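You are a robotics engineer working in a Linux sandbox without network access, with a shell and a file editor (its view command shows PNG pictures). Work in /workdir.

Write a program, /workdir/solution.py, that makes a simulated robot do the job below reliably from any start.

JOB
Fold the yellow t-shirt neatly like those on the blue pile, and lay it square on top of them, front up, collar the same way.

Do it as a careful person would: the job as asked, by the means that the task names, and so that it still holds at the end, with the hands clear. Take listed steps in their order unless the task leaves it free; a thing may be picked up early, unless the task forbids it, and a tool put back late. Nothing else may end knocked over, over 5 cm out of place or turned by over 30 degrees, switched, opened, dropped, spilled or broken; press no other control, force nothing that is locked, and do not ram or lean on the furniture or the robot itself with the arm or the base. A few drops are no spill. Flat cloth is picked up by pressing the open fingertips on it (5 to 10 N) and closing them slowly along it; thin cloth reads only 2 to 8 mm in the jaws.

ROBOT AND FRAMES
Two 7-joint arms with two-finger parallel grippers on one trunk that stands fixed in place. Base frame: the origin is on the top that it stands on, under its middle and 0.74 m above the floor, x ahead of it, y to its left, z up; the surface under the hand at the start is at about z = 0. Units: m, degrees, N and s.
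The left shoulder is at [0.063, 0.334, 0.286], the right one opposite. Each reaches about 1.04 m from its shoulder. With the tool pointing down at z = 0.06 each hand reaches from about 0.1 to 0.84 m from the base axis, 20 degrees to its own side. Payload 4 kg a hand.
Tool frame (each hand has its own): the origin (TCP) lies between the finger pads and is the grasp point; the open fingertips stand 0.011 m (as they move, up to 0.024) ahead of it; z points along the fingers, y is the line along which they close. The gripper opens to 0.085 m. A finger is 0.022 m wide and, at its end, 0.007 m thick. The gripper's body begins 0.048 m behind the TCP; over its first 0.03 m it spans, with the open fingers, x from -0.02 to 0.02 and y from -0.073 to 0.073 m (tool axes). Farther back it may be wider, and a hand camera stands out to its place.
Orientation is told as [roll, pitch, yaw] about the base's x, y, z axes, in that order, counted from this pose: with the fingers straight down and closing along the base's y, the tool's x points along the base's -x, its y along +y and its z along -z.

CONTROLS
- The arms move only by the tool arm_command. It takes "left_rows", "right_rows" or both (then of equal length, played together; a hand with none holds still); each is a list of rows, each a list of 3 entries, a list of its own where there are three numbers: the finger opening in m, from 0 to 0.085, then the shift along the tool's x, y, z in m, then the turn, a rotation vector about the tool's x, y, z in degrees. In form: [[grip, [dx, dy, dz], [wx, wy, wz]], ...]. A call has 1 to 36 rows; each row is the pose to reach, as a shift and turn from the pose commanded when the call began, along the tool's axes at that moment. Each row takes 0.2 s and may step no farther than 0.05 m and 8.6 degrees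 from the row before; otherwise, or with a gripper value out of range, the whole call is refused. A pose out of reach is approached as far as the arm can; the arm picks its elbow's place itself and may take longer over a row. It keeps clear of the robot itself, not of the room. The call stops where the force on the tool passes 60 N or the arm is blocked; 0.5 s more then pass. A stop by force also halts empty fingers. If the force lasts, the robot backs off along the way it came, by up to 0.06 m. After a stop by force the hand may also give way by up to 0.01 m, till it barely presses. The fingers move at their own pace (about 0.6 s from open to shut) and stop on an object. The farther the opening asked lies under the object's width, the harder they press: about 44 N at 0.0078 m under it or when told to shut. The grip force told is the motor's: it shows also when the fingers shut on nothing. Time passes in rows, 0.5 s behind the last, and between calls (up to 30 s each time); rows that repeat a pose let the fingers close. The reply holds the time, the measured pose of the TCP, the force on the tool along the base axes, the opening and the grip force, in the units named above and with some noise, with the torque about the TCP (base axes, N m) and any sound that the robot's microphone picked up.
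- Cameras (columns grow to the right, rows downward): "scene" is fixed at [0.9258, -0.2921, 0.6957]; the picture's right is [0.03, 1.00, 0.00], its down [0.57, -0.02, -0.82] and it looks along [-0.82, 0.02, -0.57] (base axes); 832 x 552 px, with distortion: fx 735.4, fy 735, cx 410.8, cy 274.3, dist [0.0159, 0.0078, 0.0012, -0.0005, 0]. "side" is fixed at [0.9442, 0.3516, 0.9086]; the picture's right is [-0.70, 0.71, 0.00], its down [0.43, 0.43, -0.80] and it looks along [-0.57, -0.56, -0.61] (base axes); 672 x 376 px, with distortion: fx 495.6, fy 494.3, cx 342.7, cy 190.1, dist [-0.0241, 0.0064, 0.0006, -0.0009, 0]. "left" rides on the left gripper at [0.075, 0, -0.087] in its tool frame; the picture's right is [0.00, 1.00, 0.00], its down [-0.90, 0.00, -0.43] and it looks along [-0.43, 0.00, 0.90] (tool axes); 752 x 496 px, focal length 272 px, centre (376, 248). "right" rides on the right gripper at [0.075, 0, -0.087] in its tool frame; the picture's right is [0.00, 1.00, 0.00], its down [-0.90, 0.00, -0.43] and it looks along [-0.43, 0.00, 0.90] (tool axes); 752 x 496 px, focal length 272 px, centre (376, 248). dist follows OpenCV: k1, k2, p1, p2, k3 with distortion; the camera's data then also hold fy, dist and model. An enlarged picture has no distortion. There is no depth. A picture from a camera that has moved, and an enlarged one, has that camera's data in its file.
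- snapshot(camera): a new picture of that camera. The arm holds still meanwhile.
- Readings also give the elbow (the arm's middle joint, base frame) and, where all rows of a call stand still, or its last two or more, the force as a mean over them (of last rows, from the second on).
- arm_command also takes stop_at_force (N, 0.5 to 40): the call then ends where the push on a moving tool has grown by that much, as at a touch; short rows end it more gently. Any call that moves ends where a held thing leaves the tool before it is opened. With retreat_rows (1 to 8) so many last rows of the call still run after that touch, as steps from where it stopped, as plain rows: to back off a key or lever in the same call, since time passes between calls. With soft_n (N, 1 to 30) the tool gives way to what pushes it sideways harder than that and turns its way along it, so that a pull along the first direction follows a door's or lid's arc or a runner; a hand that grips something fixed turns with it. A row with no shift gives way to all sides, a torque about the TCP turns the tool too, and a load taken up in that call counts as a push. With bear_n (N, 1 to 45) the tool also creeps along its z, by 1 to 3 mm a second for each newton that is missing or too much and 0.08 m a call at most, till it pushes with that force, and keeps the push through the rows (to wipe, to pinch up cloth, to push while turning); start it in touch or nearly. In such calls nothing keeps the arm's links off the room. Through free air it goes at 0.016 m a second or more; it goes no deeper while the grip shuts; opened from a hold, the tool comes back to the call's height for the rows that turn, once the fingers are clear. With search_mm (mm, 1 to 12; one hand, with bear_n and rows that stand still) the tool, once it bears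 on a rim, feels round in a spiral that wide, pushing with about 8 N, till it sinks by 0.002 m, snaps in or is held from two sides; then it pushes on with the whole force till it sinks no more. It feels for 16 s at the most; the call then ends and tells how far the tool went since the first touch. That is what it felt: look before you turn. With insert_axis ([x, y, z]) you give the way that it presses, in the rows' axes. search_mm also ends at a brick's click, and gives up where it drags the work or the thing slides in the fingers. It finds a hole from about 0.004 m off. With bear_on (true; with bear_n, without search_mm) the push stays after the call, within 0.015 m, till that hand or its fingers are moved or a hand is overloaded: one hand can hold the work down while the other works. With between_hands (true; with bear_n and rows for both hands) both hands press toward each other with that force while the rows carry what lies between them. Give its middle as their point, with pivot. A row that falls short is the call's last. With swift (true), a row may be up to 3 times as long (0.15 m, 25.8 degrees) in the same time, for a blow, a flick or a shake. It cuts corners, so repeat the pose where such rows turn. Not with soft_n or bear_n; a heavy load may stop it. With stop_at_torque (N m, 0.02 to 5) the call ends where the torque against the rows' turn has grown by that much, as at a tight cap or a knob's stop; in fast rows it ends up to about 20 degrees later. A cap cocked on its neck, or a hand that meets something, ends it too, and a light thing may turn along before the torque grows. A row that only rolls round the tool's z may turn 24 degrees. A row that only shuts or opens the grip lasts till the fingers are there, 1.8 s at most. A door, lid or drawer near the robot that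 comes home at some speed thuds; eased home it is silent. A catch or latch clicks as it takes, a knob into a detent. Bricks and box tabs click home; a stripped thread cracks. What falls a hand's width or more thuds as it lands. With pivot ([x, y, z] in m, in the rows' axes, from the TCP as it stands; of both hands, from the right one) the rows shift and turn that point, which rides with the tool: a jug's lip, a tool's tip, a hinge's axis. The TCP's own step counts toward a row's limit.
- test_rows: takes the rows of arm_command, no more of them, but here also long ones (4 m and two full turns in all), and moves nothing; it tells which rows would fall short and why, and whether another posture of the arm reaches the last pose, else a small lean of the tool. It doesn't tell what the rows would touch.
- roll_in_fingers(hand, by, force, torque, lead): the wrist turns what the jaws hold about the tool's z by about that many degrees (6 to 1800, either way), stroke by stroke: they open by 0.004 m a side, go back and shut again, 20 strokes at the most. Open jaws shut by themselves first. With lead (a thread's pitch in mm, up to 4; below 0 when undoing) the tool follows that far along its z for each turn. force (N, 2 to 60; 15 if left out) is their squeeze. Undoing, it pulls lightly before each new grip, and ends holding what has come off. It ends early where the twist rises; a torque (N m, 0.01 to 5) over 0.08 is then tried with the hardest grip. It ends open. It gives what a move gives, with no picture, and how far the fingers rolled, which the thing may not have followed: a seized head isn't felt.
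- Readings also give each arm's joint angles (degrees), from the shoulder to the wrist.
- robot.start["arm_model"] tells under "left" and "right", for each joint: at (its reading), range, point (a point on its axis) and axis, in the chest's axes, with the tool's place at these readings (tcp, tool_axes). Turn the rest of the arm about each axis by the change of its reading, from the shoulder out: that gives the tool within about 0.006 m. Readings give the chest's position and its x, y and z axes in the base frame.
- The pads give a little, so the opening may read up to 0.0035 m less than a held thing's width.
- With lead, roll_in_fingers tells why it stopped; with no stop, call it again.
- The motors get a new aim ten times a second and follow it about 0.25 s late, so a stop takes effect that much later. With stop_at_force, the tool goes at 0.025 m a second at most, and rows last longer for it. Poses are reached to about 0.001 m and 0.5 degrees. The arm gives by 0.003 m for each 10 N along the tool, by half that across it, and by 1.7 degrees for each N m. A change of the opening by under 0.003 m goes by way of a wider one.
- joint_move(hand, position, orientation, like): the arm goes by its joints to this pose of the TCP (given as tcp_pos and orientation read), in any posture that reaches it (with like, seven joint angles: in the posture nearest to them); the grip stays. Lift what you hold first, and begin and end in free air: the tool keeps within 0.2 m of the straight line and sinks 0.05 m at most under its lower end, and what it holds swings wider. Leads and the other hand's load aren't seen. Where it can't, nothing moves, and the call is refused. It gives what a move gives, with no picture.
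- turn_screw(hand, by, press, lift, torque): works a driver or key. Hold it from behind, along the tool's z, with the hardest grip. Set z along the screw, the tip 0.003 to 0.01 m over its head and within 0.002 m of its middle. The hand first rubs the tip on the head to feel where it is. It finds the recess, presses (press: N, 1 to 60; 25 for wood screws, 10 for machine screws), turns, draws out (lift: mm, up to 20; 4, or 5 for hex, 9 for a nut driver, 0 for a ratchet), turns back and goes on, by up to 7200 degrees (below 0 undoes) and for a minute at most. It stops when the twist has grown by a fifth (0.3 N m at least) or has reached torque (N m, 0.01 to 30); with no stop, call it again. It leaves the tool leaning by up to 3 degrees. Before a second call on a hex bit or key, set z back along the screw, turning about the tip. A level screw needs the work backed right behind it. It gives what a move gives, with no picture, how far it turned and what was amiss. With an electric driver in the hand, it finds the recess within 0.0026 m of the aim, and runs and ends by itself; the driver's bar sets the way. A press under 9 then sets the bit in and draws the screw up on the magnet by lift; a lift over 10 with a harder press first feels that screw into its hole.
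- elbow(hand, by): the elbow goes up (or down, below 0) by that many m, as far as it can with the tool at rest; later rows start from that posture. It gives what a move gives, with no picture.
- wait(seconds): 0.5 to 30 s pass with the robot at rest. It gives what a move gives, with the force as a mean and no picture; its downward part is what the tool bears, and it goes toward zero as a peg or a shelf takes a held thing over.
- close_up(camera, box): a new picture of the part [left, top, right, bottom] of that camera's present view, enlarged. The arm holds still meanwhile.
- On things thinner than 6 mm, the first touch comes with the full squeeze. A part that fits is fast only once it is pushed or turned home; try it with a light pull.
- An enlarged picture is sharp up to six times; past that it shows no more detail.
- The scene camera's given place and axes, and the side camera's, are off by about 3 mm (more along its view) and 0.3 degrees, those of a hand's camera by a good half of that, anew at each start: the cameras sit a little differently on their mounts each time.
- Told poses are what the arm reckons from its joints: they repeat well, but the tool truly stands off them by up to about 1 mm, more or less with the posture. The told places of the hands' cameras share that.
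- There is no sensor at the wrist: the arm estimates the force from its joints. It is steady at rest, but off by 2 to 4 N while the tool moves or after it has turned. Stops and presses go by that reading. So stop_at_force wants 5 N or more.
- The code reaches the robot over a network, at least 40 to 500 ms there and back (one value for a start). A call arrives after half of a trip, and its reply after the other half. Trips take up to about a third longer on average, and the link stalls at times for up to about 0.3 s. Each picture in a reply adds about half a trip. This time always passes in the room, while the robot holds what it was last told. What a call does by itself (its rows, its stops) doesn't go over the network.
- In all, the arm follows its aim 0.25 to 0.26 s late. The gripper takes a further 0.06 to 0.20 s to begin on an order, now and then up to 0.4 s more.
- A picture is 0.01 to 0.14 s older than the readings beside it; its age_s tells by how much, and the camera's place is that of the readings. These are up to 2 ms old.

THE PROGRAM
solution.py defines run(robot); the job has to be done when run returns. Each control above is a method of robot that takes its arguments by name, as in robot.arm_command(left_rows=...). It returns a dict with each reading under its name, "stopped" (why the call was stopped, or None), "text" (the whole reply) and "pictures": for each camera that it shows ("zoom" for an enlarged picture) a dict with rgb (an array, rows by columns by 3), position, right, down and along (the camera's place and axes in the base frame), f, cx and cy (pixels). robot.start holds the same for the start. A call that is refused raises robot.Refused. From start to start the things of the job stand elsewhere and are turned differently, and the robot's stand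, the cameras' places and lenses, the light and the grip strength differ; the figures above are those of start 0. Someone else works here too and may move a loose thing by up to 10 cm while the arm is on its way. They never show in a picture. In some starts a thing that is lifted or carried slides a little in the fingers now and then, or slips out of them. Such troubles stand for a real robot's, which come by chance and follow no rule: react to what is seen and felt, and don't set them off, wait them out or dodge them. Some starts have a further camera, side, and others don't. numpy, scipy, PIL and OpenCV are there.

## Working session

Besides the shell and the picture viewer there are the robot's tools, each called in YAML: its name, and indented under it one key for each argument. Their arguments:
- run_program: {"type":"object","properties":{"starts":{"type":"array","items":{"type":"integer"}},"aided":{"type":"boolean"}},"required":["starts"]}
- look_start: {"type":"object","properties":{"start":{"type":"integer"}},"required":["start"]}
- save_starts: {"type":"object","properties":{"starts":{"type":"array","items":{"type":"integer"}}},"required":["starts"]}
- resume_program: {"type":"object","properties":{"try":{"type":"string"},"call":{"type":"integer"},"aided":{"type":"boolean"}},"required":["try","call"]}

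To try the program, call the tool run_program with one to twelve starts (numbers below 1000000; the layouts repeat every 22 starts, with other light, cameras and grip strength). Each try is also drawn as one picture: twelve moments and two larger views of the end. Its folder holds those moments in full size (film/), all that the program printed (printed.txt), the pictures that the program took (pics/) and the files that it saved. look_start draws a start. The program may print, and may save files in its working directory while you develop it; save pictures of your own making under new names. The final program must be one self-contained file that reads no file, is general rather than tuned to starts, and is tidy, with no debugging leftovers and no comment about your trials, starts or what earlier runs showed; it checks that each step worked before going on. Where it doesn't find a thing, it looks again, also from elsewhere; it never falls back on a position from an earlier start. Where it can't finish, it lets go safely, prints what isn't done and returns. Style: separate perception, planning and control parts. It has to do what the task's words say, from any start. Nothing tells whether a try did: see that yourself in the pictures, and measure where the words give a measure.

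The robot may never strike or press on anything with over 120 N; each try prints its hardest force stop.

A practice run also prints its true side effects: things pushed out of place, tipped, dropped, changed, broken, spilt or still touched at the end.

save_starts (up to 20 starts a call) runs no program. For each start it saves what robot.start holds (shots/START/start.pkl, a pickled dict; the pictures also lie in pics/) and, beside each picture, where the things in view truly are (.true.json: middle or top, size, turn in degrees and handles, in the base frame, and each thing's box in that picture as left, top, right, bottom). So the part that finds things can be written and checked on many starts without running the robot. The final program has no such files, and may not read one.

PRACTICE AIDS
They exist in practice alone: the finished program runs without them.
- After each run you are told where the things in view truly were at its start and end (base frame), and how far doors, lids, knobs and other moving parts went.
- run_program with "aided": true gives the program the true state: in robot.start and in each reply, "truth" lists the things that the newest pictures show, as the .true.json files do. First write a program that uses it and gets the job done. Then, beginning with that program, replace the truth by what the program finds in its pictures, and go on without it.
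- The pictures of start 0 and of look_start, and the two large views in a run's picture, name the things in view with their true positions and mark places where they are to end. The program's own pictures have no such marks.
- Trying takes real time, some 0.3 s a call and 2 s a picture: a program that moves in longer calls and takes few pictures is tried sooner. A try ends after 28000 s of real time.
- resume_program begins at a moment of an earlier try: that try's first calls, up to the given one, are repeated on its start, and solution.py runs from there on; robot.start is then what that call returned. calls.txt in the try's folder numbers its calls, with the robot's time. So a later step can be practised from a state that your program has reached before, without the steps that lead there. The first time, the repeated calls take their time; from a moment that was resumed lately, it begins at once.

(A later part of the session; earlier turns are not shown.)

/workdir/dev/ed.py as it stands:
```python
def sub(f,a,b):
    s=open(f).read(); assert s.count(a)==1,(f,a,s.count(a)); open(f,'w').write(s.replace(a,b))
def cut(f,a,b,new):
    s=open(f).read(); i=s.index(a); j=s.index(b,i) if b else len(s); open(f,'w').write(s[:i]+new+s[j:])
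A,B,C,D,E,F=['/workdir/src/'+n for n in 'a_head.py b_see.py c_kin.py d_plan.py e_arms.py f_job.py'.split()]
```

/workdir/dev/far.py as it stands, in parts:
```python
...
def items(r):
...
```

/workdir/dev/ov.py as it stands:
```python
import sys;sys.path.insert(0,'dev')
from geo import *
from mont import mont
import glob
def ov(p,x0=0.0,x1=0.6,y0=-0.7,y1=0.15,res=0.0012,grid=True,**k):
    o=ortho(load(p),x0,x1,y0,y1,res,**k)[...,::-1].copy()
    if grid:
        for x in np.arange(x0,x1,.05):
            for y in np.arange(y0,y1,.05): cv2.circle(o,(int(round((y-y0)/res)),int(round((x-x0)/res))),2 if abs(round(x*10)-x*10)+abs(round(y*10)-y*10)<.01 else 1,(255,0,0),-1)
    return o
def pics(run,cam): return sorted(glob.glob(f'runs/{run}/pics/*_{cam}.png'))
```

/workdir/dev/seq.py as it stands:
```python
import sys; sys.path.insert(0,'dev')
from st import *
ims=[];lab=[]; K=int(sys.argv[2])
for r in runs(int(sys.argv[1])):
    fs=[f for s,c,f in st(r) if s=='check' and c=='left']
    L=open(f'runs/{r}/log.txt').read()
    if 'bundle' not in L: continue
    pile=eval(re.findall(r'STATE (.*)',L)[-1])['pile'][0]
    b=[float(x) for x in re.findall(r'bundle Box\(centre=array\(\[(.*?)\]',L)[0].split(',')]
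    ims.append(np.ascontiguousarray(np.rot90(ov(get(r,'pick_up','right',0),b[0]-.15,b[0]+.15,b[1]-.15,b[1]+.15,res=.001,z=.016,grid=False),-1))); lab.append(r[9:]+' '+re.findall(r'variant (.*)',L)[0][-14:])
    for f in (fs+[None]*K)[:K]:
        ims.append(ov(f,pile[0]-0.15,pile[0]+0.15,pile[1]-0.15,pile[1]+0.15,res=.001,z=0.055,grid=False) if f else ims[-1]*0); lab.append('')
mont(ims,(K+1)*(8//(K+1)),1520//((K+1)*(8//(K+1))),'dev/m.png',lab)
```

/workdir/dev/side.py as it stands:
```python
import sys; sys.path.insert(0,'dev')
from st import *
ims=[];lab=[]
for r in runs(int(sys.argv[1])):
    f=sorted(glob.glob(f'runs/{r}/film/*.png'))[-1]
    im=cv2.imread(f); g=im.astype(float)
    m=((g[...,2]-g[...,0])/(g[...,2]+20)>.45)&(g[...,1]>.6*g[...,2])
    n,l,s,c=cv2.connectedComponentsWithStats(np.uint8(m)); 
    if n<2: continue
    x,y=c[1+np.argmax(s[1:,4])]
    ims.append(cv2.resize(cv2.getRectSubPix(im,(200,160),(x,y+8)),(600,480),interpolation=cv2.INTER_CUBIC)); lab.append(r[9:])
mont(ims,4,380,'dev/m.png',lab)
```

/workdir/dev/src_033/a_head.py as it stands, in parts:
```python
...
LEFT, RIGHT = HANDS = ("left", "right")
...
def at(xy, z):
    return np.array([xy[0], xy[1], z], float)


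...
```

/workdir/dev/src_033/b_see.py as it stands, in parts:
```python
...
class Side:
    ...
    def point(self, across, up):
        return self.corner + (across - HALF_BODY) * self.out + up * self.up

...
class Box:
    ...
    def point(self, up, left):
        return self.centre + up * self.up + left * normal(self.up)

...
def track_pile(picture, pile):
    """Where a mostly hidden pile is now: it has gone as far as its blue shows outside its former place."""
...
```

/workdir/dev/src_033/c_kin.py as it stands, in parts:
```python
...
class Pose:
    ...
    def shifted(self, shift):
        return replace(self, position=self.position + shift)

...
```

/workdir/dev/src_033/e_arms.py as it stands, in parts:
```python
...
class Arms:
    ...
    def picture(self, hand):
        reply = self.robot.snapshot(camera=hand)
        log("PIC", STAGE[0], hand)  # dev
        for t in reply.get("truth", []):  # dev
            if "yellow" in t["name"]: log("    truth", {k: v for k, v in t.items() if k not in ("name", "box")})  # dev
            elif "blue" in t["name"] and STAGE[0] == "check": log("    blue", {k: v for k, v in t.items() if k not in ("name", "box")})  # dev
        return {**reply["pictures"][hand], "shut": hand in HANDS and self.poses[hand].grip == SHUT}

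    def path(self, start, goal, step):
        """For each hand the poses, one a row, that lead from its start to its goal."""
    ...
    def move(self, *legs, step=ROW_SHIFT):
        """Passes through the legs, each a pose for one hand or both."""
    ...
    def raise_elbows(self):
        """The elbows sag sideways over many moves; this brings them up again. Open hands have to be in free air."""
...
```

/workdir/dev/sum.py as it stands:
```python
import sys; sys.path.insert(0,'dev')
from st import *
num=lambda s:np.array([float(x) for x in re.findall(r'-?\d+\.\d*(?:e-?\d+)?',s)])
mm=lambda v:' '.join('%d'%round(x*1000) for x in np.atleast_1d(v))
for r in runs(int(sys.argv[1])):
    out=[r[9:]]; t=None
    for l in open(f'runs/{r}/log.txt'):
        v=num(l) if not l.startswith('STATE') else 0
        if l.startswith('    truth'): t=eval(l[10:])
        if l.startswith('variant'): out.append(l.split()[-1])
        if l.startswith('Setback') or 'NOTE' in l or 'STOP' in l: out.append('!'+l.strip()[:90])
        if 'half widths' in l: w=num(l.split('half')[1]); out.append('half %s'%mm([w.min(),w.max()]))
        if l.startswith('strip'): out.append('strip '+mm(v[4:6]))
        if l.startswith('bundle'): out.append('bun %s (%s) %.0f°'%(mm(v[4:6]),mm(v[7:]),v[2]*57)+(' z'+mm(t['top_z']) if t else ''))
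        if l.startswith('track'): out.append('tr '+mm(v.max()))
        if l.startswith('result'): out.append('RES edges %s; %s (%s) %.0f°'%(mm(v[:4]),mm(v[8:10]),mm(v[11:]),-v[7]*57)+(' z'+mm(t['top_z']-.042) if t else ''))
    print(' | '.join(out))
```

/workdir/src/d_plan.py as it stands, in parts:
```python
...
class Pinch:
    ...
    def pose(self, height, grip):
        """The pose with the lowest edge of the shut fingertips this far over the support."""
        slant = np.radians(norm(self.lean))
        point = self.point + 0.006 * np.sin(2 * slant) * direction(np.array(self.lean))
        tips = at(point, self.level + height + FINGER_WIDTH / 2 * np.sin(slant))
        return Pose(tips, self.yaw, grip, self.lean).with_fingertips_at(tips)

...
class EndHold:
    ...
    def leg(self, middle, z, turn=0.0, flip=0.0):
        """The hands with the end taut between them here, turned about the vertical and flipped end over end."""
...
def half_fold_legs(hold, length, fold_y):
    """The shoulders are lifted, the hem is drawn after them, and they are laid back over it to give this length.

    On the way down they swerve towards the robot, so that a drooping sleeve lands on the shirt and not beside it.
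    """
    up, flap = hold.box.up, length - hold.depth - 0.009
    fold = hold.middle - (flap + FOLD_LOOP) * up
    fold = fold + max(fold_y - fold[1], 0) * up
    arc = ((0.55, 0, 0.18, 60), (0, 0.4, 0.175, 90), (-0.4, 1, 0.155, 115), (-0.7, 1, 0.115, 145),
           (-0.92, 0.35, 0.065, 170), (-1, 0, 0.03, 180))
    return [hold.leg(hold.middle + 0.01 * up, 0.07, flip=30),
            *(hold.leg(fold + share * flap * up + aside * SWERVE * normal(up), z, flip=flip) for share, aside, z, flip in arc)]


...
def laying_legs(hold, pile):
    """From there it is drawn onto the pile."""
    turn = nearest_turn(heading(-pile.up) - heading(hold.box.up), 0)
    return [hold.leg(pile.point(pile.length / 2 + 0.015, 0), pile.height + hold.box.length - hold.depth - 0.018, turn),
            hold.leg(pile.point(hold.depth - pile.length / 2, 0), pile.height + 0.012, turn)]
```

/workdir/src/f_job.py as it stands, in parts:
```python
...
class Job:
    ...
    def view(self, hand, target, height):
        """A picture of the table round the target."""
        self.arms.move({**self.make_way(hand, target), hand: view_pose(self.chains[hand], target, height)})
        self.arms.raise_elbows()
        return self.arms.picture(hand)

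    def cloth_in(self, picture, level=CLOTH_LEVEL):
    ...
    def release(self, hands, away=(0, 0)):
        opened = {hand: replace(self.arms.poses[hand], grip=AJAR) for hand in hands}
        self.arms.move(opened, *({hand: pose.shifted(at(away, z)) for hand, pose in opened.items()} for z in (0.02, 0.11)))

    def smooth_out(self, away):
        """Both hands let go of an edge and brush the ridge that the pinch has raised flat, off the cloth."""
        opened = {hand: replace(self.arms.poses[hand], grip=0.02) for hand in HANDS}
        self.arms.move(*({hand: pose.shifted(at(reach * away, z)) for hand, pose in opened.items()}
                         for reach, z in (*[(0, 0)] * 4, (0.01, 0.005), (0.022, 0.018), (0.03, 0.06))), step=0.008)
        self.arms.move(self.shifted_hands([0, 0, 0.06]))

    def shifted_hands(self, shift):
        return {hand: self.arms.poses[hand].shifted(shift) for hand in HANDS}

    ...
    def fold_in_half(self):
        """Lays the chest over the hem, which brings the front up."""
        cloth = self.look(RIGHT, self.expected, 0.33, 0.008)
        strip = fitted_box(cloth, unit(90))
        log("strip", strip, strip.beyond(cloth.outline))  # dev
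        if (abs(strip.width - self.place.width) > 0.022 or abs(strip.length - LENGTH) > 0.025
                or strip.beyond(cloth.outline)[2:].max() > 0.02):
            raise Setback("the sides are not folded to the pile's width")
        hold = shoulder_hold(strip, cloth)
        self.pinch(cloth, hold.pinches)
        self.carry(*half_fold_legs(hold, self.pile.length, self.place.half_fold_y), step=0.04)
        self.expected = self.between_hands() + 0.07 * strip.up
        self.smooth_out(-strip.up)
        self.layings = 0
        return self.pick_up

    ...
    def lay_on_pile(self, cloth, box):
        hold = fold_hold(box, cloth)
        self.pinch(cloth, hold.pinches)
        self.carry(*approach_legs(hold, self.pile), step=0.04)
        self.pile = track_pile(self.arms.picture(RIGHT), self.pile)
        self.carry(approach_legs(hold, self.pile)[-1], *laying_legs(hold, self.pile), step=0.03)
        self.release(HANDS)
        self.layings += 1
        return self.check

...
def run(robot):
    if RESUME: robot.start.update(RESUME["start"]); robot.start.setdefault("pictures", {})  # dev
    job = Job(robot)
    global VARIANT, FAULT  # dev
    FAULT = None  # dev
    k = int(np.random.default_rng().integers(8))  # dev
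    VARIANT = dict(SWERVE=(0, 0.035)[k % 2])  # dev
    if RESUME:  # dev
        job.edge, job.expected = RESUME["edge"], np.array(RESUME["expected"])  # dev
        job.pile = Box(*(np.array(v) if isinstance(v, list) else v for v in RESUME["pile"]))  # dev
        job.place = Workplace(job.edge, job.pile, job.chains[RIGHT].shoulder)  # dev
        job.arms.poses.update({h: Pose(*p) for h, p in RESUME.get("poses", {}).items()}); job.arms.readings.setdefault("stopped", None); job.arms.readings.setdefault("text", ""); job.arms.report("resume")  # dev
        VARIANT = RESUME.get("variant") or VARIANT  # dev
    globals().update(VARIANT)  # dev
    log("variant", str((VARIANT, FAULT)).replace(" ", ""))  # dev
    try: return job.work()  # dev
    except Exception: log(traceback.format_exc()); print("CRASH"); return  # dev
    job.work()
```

View /workdir/dev/m.png

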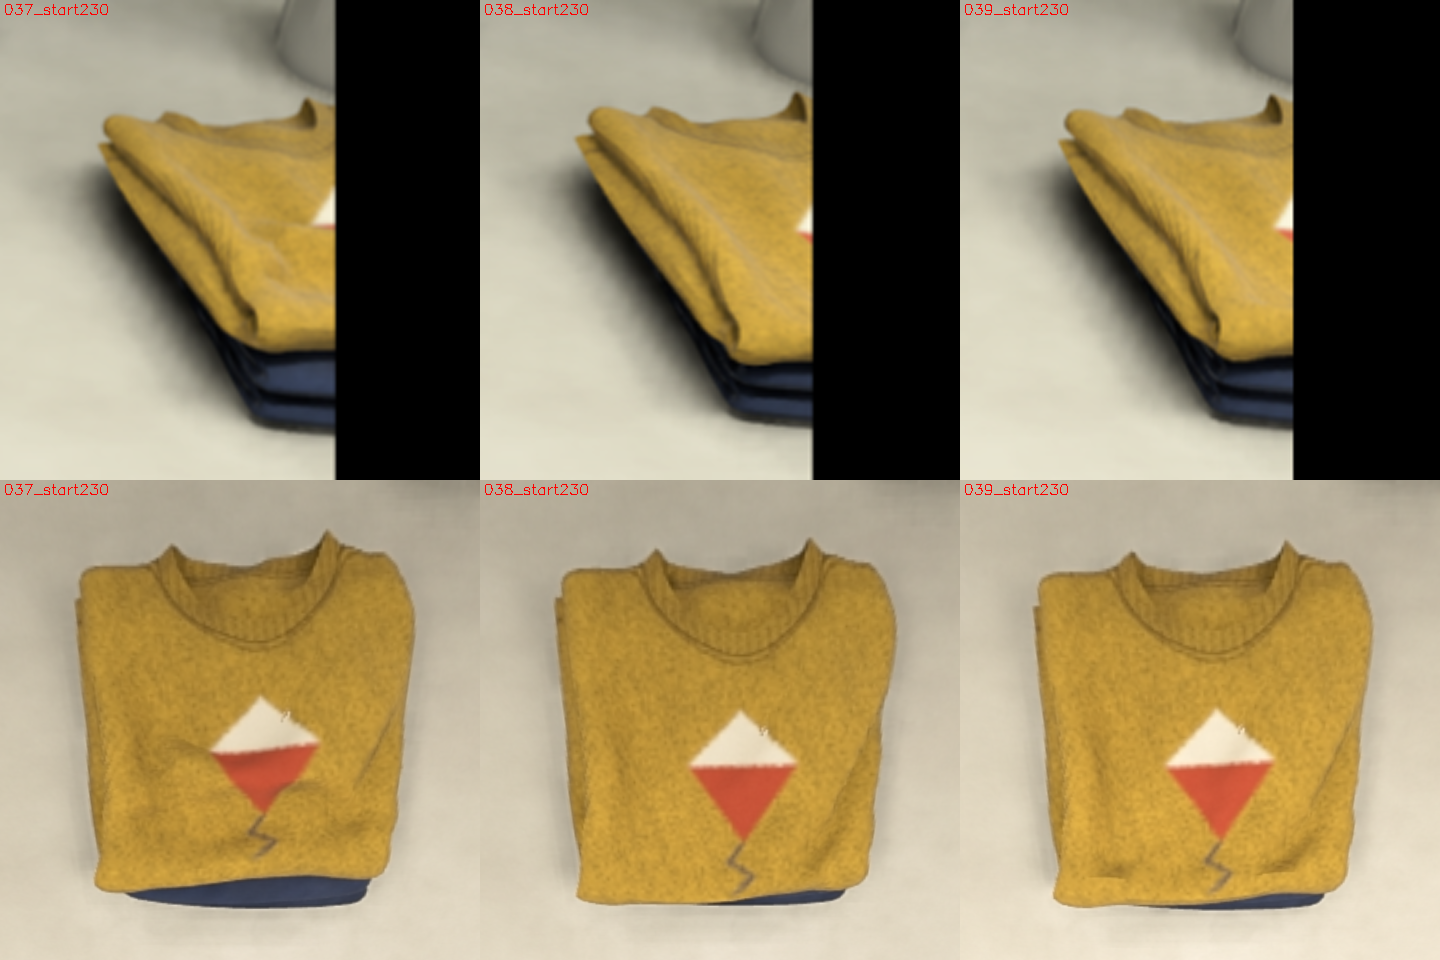

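```bash
cd /workdir && for r in runs/037*; do grep -A2 "pick_up/lay_on_pile/carry" $r/log.txt | tail -2 | sed 's/.*F \(\[[^]]*\]\) gap \([0-9.]*\).*/\1 \2/' | tr '\n' ' '; grep "^pile" $r/log.txt | tail -1 | sed 's/.*height=//'; done
cat > dev/e5.py <<'EOF'
import sys; sys.path.insert(0,'dev')
from ed import *
cut(F,'    def smooth_out','    def shifted_hands','''    def smooth_out(self, away, opening):
        """Both hands let go of an edge and brush the ridge that the pinch has raised flat, off the cloth."""
        opened = {hand: replace(self.arms.poses[hand], grip=opening) for hand in HANDS}
        self.arms.move(*({hand: pose.shifted(at(reach * opening * away, z)) for hand, pose in opened.items()}
                         for reach, z in (*[(0, 0)] * 4, (0.5, 0.004), (1.1, 0.015), (1.5, 0.06))), step=0.008)
        self.arms.move(self.shifted_hands([0, 0, 0.06]))

''')
sub(F,'self.smooth_out(-strip.up)','self.smooth_out(-strip.up, 0.02)')
sub(F,'''step=0.03)
        self.release(HANDS)
''','''step=0.03)
        self.smooth_out(-self.pile.up, 0.03)
''')
sub(F,'''        self.pile = track_pile(self.arms.picture(RIGHT), self.pile)
''','''        self.arms.raise_elbows()
        self.pile = track_pile(self.arms.picture(RIGHT), self.pile)
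''')
sub(F,'(0, 0.035)[k % 2]','(0, 0.018)[k % 2]')
sub(D,'hold.leg(pile.point(hold.depth - pile.length / 2, 0), pile.height + 0.012, turn)','hold.leg(pile.point(hold.depth + 0.005 - pile.length / 2, 0), pile.height + 0.013, turn)')
sub(D,'length - hold.depth - 0.009','length - hold.depth - 0.007')
EOF
python3 dev/e5.py && python3 build.py && python3 dev/mock.py 9 17 | tail -12; sed -i "s/if l.startswith('Setback') or 'NOTE' in l or 'STOP' in l:/if (l.startswith('Setback') or 'NOTE' in l or 'STOP' in l) and not re.search(r\"NOTE ..stops so far: \\\\d+.\\\\]\",l):/" dev/sum.py; python3 dev/sum.py 37 | grep ^229
```

```text
[-1.7, -3.5, 2.5] 0.009 [-1.5, 3.2, 4.3] 0.0086 0.04099999999999998)
[-2.2, -5.1, 4.3] 0.0076 [-0.3, -1.5, 1.0] 0.0076 0.04099999999999998)
[0.5, -4.7, 5.6] 0.0084 [-2.3, 4.8, -3.8] 0.0079 0.04399999999999998)
[1.5, -4.3, 4.7] 0.0079 [-3.3, 4.2, 2.9] 0.0076 0.04099999999999998)
[-2.6, -3.5, 5.9] 0.0079 [-2.2, -1.3, 5.4] 0.0069 0.03999999999999998)
[-1.2, -1.3, -1.0] 0.0075 [-7.7, 2.9, 2.3] 0.008 0.04499999999999998)
[-5.9, -2.5, 6.6] 0.0078 [2.3, 3.3, 4.7] 0.0078 0.03899999999999998)
[0.1, -0.8, 5.2] 0.009 [-1.2, 2.1, 1.3] 0.0082 0.04499999999999998)
[-0.8, 1.9, 12.2] 0.0077 [0.7, 1.3, 2.9] 0.007 0.04199999999999998)
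[0.7, -2.0, 0.6] 0.0088 [2.1, 2.4, 4.1] 0.0076 0.03999999999999998)
[-5.0, -0.4, 9.4] 0.0076 [-0.8, 0.0, 4.4] 0.0069 0.037999999999999985)
[0.5, -7.0, 1.8] 0.0076 [-5.5, 0.2, 6.8] 0.0072 0.04199999999999998)
1343 lines
Done: the shirt lies folded on the pile.
9 t=137 {('pick_up', 'arms'): 0.018, ('pick_up', 'self'): 0.022}
Done: the shirt lies folded on the pile.
17 t=137 {('pick_up', 'arms'): 0.017}
229 | ({'SWERVE':0},None) | half 85 97 | strip 422 179 | bun 228 185 (9 0 0 1) 4° | tr 3 | ![work/pick_up/lay_on_pile/carry rows 12] t=160.3 wall=1598 STOP=stopped in row 3 (left han | !NOTE ['stops so far: 1', "stopped in row 3 (left hand): the arm was blocked (arm near the  | !Setback in pick_up: a move ended early (stopped in row 3 (left hand): the arm was blocked  | !Setback in take_hem: the hem does not lie straight.
```

```bash
cd /workdir && sed -i 's/pile.height + 0.013, turn/pile.height + 0.014, turn/' src/d_plan.py && python3 build.py && grep -H "Setback in" runs/0{1[2-9],2,3}*/printed.txt | cut -c6-200 | sed 's/.printed.txt//'
```

```text
1343 lines
012_start67:Setback in fold_in_half: a move ended early (stopped in row 7 (right hand): the force on the tool passed its limit at 60 N (the readings are from after the stop) (hand on 
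012_start70:Setback in fold_far_side: the shirt does not lie flat.
013_start66:Setback in take_sleeve: no sleeve came free.
013_start67:Setback in turn_over: a move ended early (out of reach).
013_start68:Setback in take_sleeve: no sleeve came free.
013_start69:Setback in take_sleeve: no sleeve came free.
013_start70:Setback in take_sleeve: the shirt has moved.
013_start70:Setback in take_sleeve: no sleeve came free.
013_start71:Setback in take_sleeve: no sleeve came free.
013_start72:Setback in lay_on_pile: the hands would meet.
013_start73:Setback in take_sleeve: no sleeve came free.
013_start77:Setback in take_sleeve: a move ended early (out of reach).
013_start77:Setback in take_sleeve: a move ended early (out of reach).
013_start82:Setback in take_sleeve: no sleeve came free.
013_start83:Setback in take_sleeve: no sleeve came free.
013_start86:Setback in fold_near_side: a move ended early (out of reach).
014_start105:Setback in take_hem: the shirt is not where it should be.
014_start105:Setback in take_sleeve: a move ended early (out of reach).
014_start105:Setback in take_sleeve: a move ended early (out of reach).
014_start105:Setback in take_sleeve: a move ended early (out of reach).
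014_start105:Setback in take_sleeve: a move ended early (out of reach).
014_start105:Setback in take_sleeve: a move ended early (out of reach).
014_start88:Setback in fold_in_half: the shirt slipped out of the fingers.
014_start88:Setback in take_hem: the hem does not lie straight.
019_start114:Setback in check: its front does not show in the middle.
019_start114:Setback in take_sleeve: the hands would meet.
019_start114:Setback in take_sleeve: the shirt has moved.
019_start114:Setback in take_sleeve: the shirt has moved.
019_start114:Setback in take_sleeve: the shirt has moved.
019_start114:Setback in take_sleeve: the shirt has moved.
019_start114:Setback in take_sleeve: the shirt has moved.
019_start116:Setback in fold_in_half: a move ended early (stopped in row 3 (right hand): the held thing left the tool; the commanded pose is now the measured one).
019_start116:Setback in take_hem: the hem does not lie straight.
019_start116:Setback in take_hem: the hem does not lie straight.
019_start118:Setback in check: its front does not show in the middle.
019_start118:Setback in take_sleeve: a move ended early (out of reach).
019_start118:Setback in take_sleeve: a move ended early (out of reach).
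019_start118:Setback in take_sleeve: a move ended early (out of reach).
019_start118:Setback in take_sleeve: a move ended early (out of reach).
019_start119:Setback in take_hem: the hem does not lie straight.
019_start119:Setback in take_hem: the shirt is not where it should be.
019_start119:Setback in pick_up: its front does not show in the middle.
019_start122:Setback in check: its front does not show in the middle.
019_start122:Setback in take_sleeve: the shirt has moved.
019_start122:Setback in take_sleeve: the shirt has moved.
019_start122:Setback in take_sleeve: the shirt has moved.
019_start122:Setback in take_sleeve: the shirt has moved.
019_start122:Setback in take_sleeve: the shirt has moved.
019_start124:Setback in check: the fingers shut on nothing.
019_start124:Setback in check: the fingers shut on nothing.
019_start124:Setback in check: its front does not show in the middle.
019_start124:Setback in take_hem: the hands would meet.
019_start126:Setback in check: it is not the size of the others.
019_start126:Setback in take_sleeve: the shirt has moved.
019_start126:Setback in take_sleeve: the fingers shut on nothing.
019_start126:Setback in take_sleeve: the hands would meet.
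019_start131:Setback in check: it is not the size of the others.
019_start131:Setback in take_sleeve: the shirt has moved.
019_start131:Setback in take_sleeve: the shirt has moved.
024_start135:Setback in check: a move ended early (out of reach).
024_start138:Setback in fold_in_half: a move ended early (out of reach).
024_start138:Setback in spread: a move ended early (stopped in row 11 (left hand): the force on the tool passed its limit at 60 N (the readings are from after the stop); the commanded
024_start144:Setback in check: the pinch failed: the shirt slipped out of the fingers.
024_start144:Setback in check: the pinch failed: the shirt slipped out of the fingers.
024_start144:Setback in check: the pinch failed: the shirt slipped out of the fingers.
024_start144:Setback in take_sleeve: the hands would meet.
024_start149:Setback in check: a move ended early (out of reach).
024_start149:Setback in take_sleeve: the shirt has moved.
024_start149:Setback in take_sleeve: the shirt has moved.
024_start149:Setback in take_sleeve: the shirt has moved.
024_start149:Setback in take_sleeve: the shirt has moved.
024_start149:Setback in take_sleeve: the shirt has moved.
024_start149:Setback in take_sleeve: the shirt has moved.
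024_start150:Setback in check: a move ended early (out of reach).
024_start150:Setback in take_hem: the hem does not lie straight.
026_start214:Setback in fold_in_half: a move ended early (out of reach).
026_start214:Setback in take_hem: the shirt is not where it should be.
026_start214:Setback in take_hem: the hem does not lie straight.
026_start214:Setback in turn_over: a move ended early (out of reach).
026_start214:Setback in take_hem: the hem does not lie straight.
026_start214:Setback in take_sleeve: a move ended early (stopped in row 28 (right hand): the force on the tool passed its limit at 60 N (the readings are from after the stop); the com
026_start214:Setback in take_hem: the hem does not lie straight.
026_start214:Setback in take_hem: the shirt is not where it should be.
026_start214:Setback in take_hem: the hem does not lie straight.
027_start214:Setback in fold_in_half: a move ended early (out of reach).
037_start229:Setback in pick_up: a move ended early (stopped in row 3 (left hand): the arm was blocked (arm near the robot's body); the commanded pose is now the measured one).
037_start229:Setback in take_hem: the hem does not lie straight.
```

run_program:
  starts: [232,233,234,235,236,237,238,239,240,241,245,251]

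```text
start 232: the program ran to its end; ended at 161 s after 72 calls; force stops 0; side effects: none; picture: runs/040_start232/film.png
truly, at the start (base frame, m): yellow t-shirt middle [0.388, -0.247, 0.035], its own corners (two of the hem, then the upper outer ends) [[0.433, -0.235, 0.003], [0.391, -0.234, 0.001], [0.332, -0.182, 0.001], [0.421, -0.346, 0.001]], the middle of its top edge [0.337, -0.268, 0.007], 21% lying open; folded blue t-shirt middle [0.339, 0.075, 0.031], turned 91.0 degrees; folded blue t-shirt middle [0.34, 0.083, 0.01], turned 89.0 degrees
truly, at the end (base frame, m): yellow t-shirt middle [0.346, 0.074, 0.054], its own corners (two of the hem, then the upper outer ends) [[0.293, 0.063, 0.051], [0.284, 0.106, 0.048], [0.283, 0.049, 0.068], [0.296, -0.01, 0.045]], the middle of its top edge [0.225, 0.053, 0.039], 29% lying open; folded blue t-shirt middle [0.341, 0.075, 0.031], turned 92.0 degrees; folded blue t-shirt middle [0.341, 0.083, 0.01], turned 89.0 degrees
Done: the shirt lies folded on the pile.

start 233: the program ran to its end; ended at 168 s after 71 calls; force stops 0; side effects: none; picture: runs/040_start233/film.png
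truly, at the start (base frame, m): yellow t-shirt middle [0.317, -0.266, 0.035], its own corners (two of the hem, then the upper outer ends) [[0.357, -0.243, 0.003], [0.316, -0.253, 0.001], [0.245, -0.219, 0.001], [0.376, -0.352, 0.001]], the middle of its top edge [0.274, -0.301, 0.007], 21% lying open; folded blue t-shirt middle [0.289, 0.075, 0.031], turned 91.0 degrees; folded blue t-shirt middle [0.29, 0.083, 0.01], turned 89.0 degrees
truly, at the end (base frame, m): yellow t-shirt middle [0.302, 0.075, 0.054], its own corners (two of the hem, then the upper outer ends) [[0.251, 0.043, 0.051], [0.245, 0.097, 0.054], [0.221, 0.046, 0.054], [0.251, 0.043, 0.054]], the middle of its top edge [0.171, 0.056, 0.04], 30% lying open; folded blue t-shirt middle [0.291, 0.075, 0.031], turned 92.0 degrees; folded blue t-shirt middle [0.291, 0.083, 0.01], turned 89.0 degrees
Done: the shirt lies folded on the pile.

start 234: the program ran to its end; ended at 159 s after 73 calls; force stops 0; side effects: none; picture: runs/040_start234/film.png
truly, at the start (base frame, m): yellow t-shirt middle [0.276, -0.174, 0.035], its own corners (two of the hem, then the upper outer ends) [[0.323, -0.174, 0.003], [0.283, -0.162, 0.001], [0.239, -0.097, 0.001], [0.284, -0.278, 0.001]], the middle of its top edge [0.222, -0.182, 0.007], 21% lying open; folded blue t-shirt middle [0.339, 0.225, 0.031], turned 91.0 degrees; folded blue t-shirt middle [0.34, 0.234, 0.01], turned 89.0 degrees
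truly, at the end (base frame, m): yellow t-shirt middle [0.343, 0.227, 0.054], its own corners (two of the hem, then the upper outer ends) [[0.289, 0.194, 0.051], [0.314, 0.261, 0.061], [0.271, 0.212, 0.059], [0.27, 0.176, 0.045]], the middle of its top edge [0.221, 0.233, 0.035], 31% lying open; folded blue t-shirt middle [0.341, 0.225, 0.031], turned 92.0 degrees; folded blue t-shirt middle [0.342, 0.233, 0.01], turned 89.0 degrees
Done: the shirt lies folded on the pile.

start 235: the program ran to its end; ended at 225 s after 104 calls; force stops 0; side effects: none; picture: runs/040_start235/film.png
truly, at the start (base frame, m): yellow t-shirt middle [0.277, -0.287, 0.035], its own corners (two of the hem, then the upper outer ends) [[0.322, -0.276, 0.003], [0.28, -0.274, 0.001], [0.223, -0.221, 0.001], [0.309, -0.386, 0.001]], the middle of its top edge [0.226, -0.308, 0.007], 20% lying open; folded blue t-shirt middle [0.289, 0.125, 0.031], turned 91.0 degrees; folded blue t-shirt middle [0.29, 0.133, 0.01], turned 89.0 degrees
truly, at the end (base frame, m): yellow t-shirt middle [0.226, -0.255, 0.009], its own corners (two of the hem, then the upper outer ends) [[0.249, -0.201, 0.002], [0.206, -0.016, 0.002], [0.43, -0.172, 0.005], [0.129, -0.496, 0.006]], the middle of its top edge [0.305, -0.4, 0.002], 65% lying open; folded blue t-shirt middle [0.289, 0.125, 0.031], turned 91.0 degrees; folded blue t-shirt middle [0.29, 0.133, 0.01], turned 89.0 degrees
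Setback in pick_up: a part of it sticks out.
Setback in spread: the shirt has not come apart.
Setback in take_hem: the hem does not lie straight.
GAVE UP

start 236: the program ran to its end; ended at 164 s after 73 calls; force stops 0; side effects: none; picture: runs/040_start236/film.png
truly, at the start (base frame, m): yellow t-shirt middle [0.286, -0.278, 0.035], its own corners (two of the hem, then the upper outer ends) [[0.331, -0.268, 0.003], [0.29, -0.265, 0.001], [0.233, -0.211, 0.001], [0.316, -0.378, 0.001]], the middle of its top edge [0.234, -0.298, 0.007], 21% lying open; folded blue t-shirt middle [0.239, 0.125, 0.031], turned 91.0 degrees; folded blue t-shirt middle [0.24, 0.133, 0.01], turned 89.0 degrees
truly, at the end (base frame, m): yellow t-shirt middle [0.25, 0.126, 0.055], its own corners (two of the hem, then the upper outer ends) [[0.194, 0.106, 0.051], [0.197, 0.156, 0.054], [0.175, 0.108, 0.053], [0.182, 0.064, 0.055]], the middle of its top edge [0.129, 0.121, 0.043], 30% lying open; folded blue t-shirt middle [0.241, 0.125, 0.031], turned 91.0 degrees; folded blue t-shirt middle [0.241, 0.134, 0.01], turned 88.0 degrees
Done: the shirt lies folded on the pile.

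start 237: the program ran to its end; ended at 176 s after 75 calls; force stops 0; side effects: none; picture: runs/040_start237/film.png
truly, at the start (base frame, m): yellow t-shirt middle [0.248, -0.251, 0.035], its own corners (two of the hem, then the upper outer ends) [[0.293, -0.239, 0.003], [0.251, -0.238, 0.001], [0.192, -0.186, 0.001], [0.281, -0.35, 0.001]], the middle of its top edge [0.197, -0.272, 0.007], 21% lying open
truly, at the end (base frame, m): yellow t-shirt middle [0.244, 0.174, 0.054], its own corners (two of the hem, then the upper outer ends) [[0.197, 0.155, 0.05], [0.209, 0.211, 0.056], [0.156, 0.166, 0.045], [0.18, 0.085, 0.043]], the middle of its top edge [0.119, 0.163, 0.038], 30% lying open; folded blue t-shirt middle [0.24, 0.175, 0.031], turned 91.0 degrees; folded blue t-shirt middle [0.241, 0.184, 0.01], turned 89.0 degrees
Done: the shirt lies folded on the pile.

start 238: the program ran to its end; ended at 164 s after 73 calls; force stops 0; side effects: none; picture: runs/040_start238/film.png
truly, at the start (base frame, m): yellow t-shirt middle [0.31, -0.055, 0.035], its own corners (two of the hem, then the upper outer ends) [[0.354, -0.041, 0.003], [0.313, -0.043, 0.001], [0.25, 0.006, 0.001], [0.351, -0.152, 0.001]], the middle of its top edge [0.261, -0.081, 0.007], 21% lying open; folded blue t-shirt middle [0.289, 0.275, 0.031], turned 91.0 degrees; folded blue t-shirt middle [0.29, 0.283, 0.01], turned 89.0 degrees
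truly, at the end (base frame, m): yellow t-shirt middle [0.307, 0.278, 0.055], its own corners (two of the hem, then the upper outer ends) [[0.223, 0.272, 0.052], [0.236, 0.319, 0.047], [0.254, 0.246, 0.073], [0.304, 0.188, 0.045]], the middle of its top edge [0.199, 0.267, 0.043], 26% lying open; folded blue t-shirt middle [0.292, 0.275, 0.031], turned 92.0 degrees; folded blue t-shirt middle [0.293, 0.283, 0.01], turned 89.0 degrees
Done: the shirt lies folded on the pile.

start 239: the program ran to its end; ended at 172 s after 73 calls; force stops 0; side effects: none; picture: runs/040_start239/film.png
truly, at the start (base frame, m): yellow t-shirt middle [0.334, -0.217, 0.035], its own corners (two of the hem, then the upper outer ends) [[0.38, -0.225, 0.003], [0.343, -0.207, 0.001], [0.311, -0.135, 0.001], [0.324, -0.322, 0.001]], the middle of its top edge [0.279, -0.216, 0.007], 20% lying open; folded blue t-shirt middle [0.339, 0.125, 0.031], turned 91.0 degrees; folded blue t-shirt middle [0.34, 0.134, 0.01], turned 89.0 degrees
truly, at the end (base frame, m): yellow t-shirt middle [0.351, 0.132, 0.053], its own corners (two of the hem, then the upper outer ends) [[0.307, 0.086, 0.049], [0.306, 0.14, 0.055], [0.262, 0.121, 0.047], [0.292, 0.085, 0.053]], the middle of its top edge [0.22, 0.124, 0.034], 31% lying open; folded blue t-shirt middle [0.34, 0.125, 0.031], turned 92.0 degrees; folded blue t-shirt middle [0.341, 0.133, 0.01], turned 89.0 degrees
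Done: the shirt lies folded on the pile.

start 240: the program ran to its end; ended at 172 s after 81 calls; force stops 0; side effects: none; picture: runs/040_start240/film.png
truly, at the start (base frame, m): yellow t-shirt middle [0.308, -0.371, 0.035], its own corners (two of the hem, then the upper outer ends) [[0.354, -0.373, 0.003], [0.315, -0.36, 0.001], [0.275, -0.292, 0.001], [0.31, -0.475, 0.001]], the middle of its top edge [0.253, -0.376, 0.007], 21% lying open; folded blue t-shirt middle [0.289, 0.025, 0.031], turned 91.0 degrees; folded blue t-shirt middle [0.29, 0.033, 0.01], turned 89.0 degrees
truly, at the end (base frame, m): yellow t-shirt middle [0.293, 0.028, 0.054], its own corners (two of the hem, then the upper outer ends) [[0.236, 0.004, 0.049], [0.228, 0.024, 0.056], [0.222, 0.01, 0.06], [0.243, -0.018, 0.053]], the middle of its top edge [0.174, 0.013, 0.034], 29% lying open; folded blue t-shirt middle [0.293, 0.025, 0.031], turned 91.0 degrees; folded blue t-shirt middle [0.294, 0.034, 0.01], turned 88.0 degrees
Done: the shirt lies folded on the pile.

start 241: the program ran to its end; ended at 170 s after 72 calls; force stops 0; side effects: none; picture: runs/040_start241/film.png
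truly, at the start (base frame, m): yellow t-shirt middle [0.312, -0.197, 0.035], its own corners (two of the hem, then the upper outer ends) [[0.358, -0.194, 0.003], [0.317, -0.185, 0.001], [0.269, -0.123, 0.001], [0.327, -0.301, 0.001]], the middle of its top edge [0.258, -0.21, 0.007], 21% lying open
truly, at the end (base frame, m): yellow t-shirt middle [0.304, 0.225, 0.055], its own corners (two of the hem, then the upper outer ends) [[0.253, 0.227, 0.058], [0.246, 0.254, 0.057], [0.241, 0.202, 0.07], [0.252, 0.155, 0.051]], the middle of its top edge [0.19, 0.22, 0.043], 27% lying open; folded blue t-shirt middle [0.292, 0.226, 0.031], turned 91.0 degrees; folded blue t-shirt middle [0.293, 0.234, 0.01], turned 88.0 degrees
Done: the shirt lies folded on the pile.

start 245: the program ran to its end; ended at 177 s after 77 calls; force stops 0; side effects: none; picture: runs/040_start245/film.png
truly, at the start (base frame, m): yellow t-shirt middle [0.292, -0.099, 0.035], its own corners (two of the hem, then the upper outer ends) [[0.334, -0.079, 0.003], [0.293, -0.086, 0.001], [0.225, -0.046, 0.001], [0.344, -0.19, 0.001]], the middle of its top edge [0.246, -0.13, 0.007], 21% lying open; folded blue t-shirt middle [0.289, 0.275, 0.031], turned 91.0 degrees; folded blue t-shirt middle [0.29, 0.283, 0.01], turned 89.0 degrees
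truly, at the end (base frame, m): yellow t-shirt middle [0.306, 0.279, 0.054], its own corners (two of the hem, then the upper outer ends) [[0.241, 0.273, 0.054], [0.237, 0.307, 0.05], [0.223, 0.258, 0.06], [0.248, 0.219, 0.05]], the middle of its top edge [0.192, 0.263, 0.043], 29% lying open; folded blue t-shirt middle [0.292, 0.275, 0.031], turned 91.0 degrees; folded blue t-shirt middle [0.293, 0.283, 0.01], turned 89.0 degrees
Done: the shirt lies folded on the pile.

start 251: the program ran to its end; ended at 223 s after 95 calls; force stops 0; side effects: none; picture: runs/040_start251/film.png
truly, at the start (base frame, m): yellow t-shirt middle [0.298, -0.066, 0.035], its own corners (two of the hem, then the upper outer ends) [[0.339, -0.044, 0.003], [0.298, -0.053, 0.001], [0.228, -0.017, 0.001], [0.355, -0.154, 0.001]], the middle of its top edge [0.254, -0.1, 0.006], 20% lying open
truly, at the end (base frame, m): yellow t-shirt middle [0.303, 0.274, 0.054], its own corners (two of the hem, then the upper outer ends) [[0.205, 0.24, 0.052], [0.218, 0.294, 0.051], [0.25, 0.283, 0.05], [0.215, 0.229, 0.053]], the middle of its top edge [0.2, 0.297, 0.052], 29% lying open; folded blue t-shirt middle [0.299, 0.276, 0.031], turned 91.0 degrees; folded blue t-shirt middle [0.299, 0.284, 0.01], turned 88.0 degrees
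Setback in check: a part of it sticks out.
GAVE UP
```

```bash
cd /workdir && python3 dev/sum.py 40; python3 dev/seq.py 40 1; cp dev/m.png dev/m2.png; python3 dev/side.py 40
```

```text
232 | ({'SWERVE':0},None) | half 86 95 | strip 419 178 | bun 232 186 (13 0 21 1) 2° | !NOTE ['left hand out of reach, approached as far as the arm can: row 1'] | tr 0 | RES edges 11 -5 -1 3; 225 188 (8 0 0 4) 3°
233 | ({'SWERVE':0},None) | half 77 88 | strip 410 172 | bun 239 181 (9 -1 -1 5) -0° | tr -3 | RES edges 11 6 0 3; 236 186 (8 3 2 4) 1°
234 | ({'SWERVE':0},None) | half 86 93 | strip 417 188 | bun 240 190 (8 0 4 1) 4° | !NOTE ['left hand out of reach, approached as far as the arm can: row 1'] | tr -2 | RES edges 10 0 3 20; 225 195 (6 2 6 6) -3°
235 | ({'SWERVE':0},None) | half 84 98 | strip 425 179 | bun 228 187 (10 0 35 3) 3° | !Setback in pick_up: a part of it sticks out. | !Setback in spread: the shirt has not come apart. | !Setback in take_hem: the hem does not lie straight.
236 | ({'SWERVE':0.018},None) | half 87 95 | strip 417 184 | bun 232 186 (13 2 4 2) 5° | !NOTE ['left hand out of reach, approached as far as the arm can: row 1'] | !NOTE ['right hand out of reach, approached as far as the arm can: row 1'] | tr 2 | RES edges 10 1 1 7; 223 191 (15 1 1 1) -1°
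237 | ({'SWERVE':0},None) | !NOTE ['right hand out of reach, approached as far as the arm can: row 1'] | half 87 94 | strip 416 179 | bun 243 183 (9 0 26 4) 1° | !NOTE ['left hand out of reach, approached as far as the arm can: row 1'] | tr 1 | RES edges 15 -2 -4 11; 234 185 (9 0 4 5) -3°
238 | ({'SWERVE':0.018},None) | half 90 100 | strip 426 178 | bun 222 180 (9 1 9 5) 6° | !NOTE ['left hand out of reach, approached as far as the arm can: row 1'] | tr 2 | RES edges -12 -1 -4 2; 211 178 (12 1 5 1) -1°
239 | ({'SWERVE':0.018},None) | half 84 94 | strip 414 182 | bun 246 182 (7 0 5 9) 1° | !NOTE ['left hand out of reach, approached as far as the arm can: row 1'] | tr -2 | RES edges 13 7 1 16; 240 193 (13 5 10 0) -3°
240 | ({'SWERVE':0.018},None) | half 96 104 | strip 421 180 | bun 233 181 (12 2 1 8) 0° | tr -4 | RES edges 4 -4 1 9; 218 190 (6 5 3 4) 1°
241 | ({'SWERVE':0},None) | half 87 101 | strip 416 176 | bun 230 175 (9 0 6 2) 2° | !NOTE ['left hand out of reach, approached as far as the arm can: row 1'] | tr 3 | RES edges -7 -3 -2 6; 212 184 (11 2 5 3) -3°
245 | ({'SWERVE':0},None) | half 91 93 | strip 418 178 | bun 228 178 (11 0 2 3) 1° | !NOTE ['left hand out of reach, approached as far as the arm can: row 1'] | tr -3 | RES edges -8 3 3 11; 218 191 (8 0 6 8) 2°
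251 | ({'SWERVE':0.018},None) | half 81 93 | strip 419 180 | bun 233 186 (7 1 0 0) 6° | tr -4 | RES edges 5 -1 22 -4; 224 196 (10 2 10 4) 5° | tr -3 | RES edges -10 2 18 18; 211 195 (8 1 22 11) -1° | tr 1 | RES edges -18 -1 33 26; 206 204 (5 2 25 21) 2° | !Setback in check: a part of it sticks out.
```

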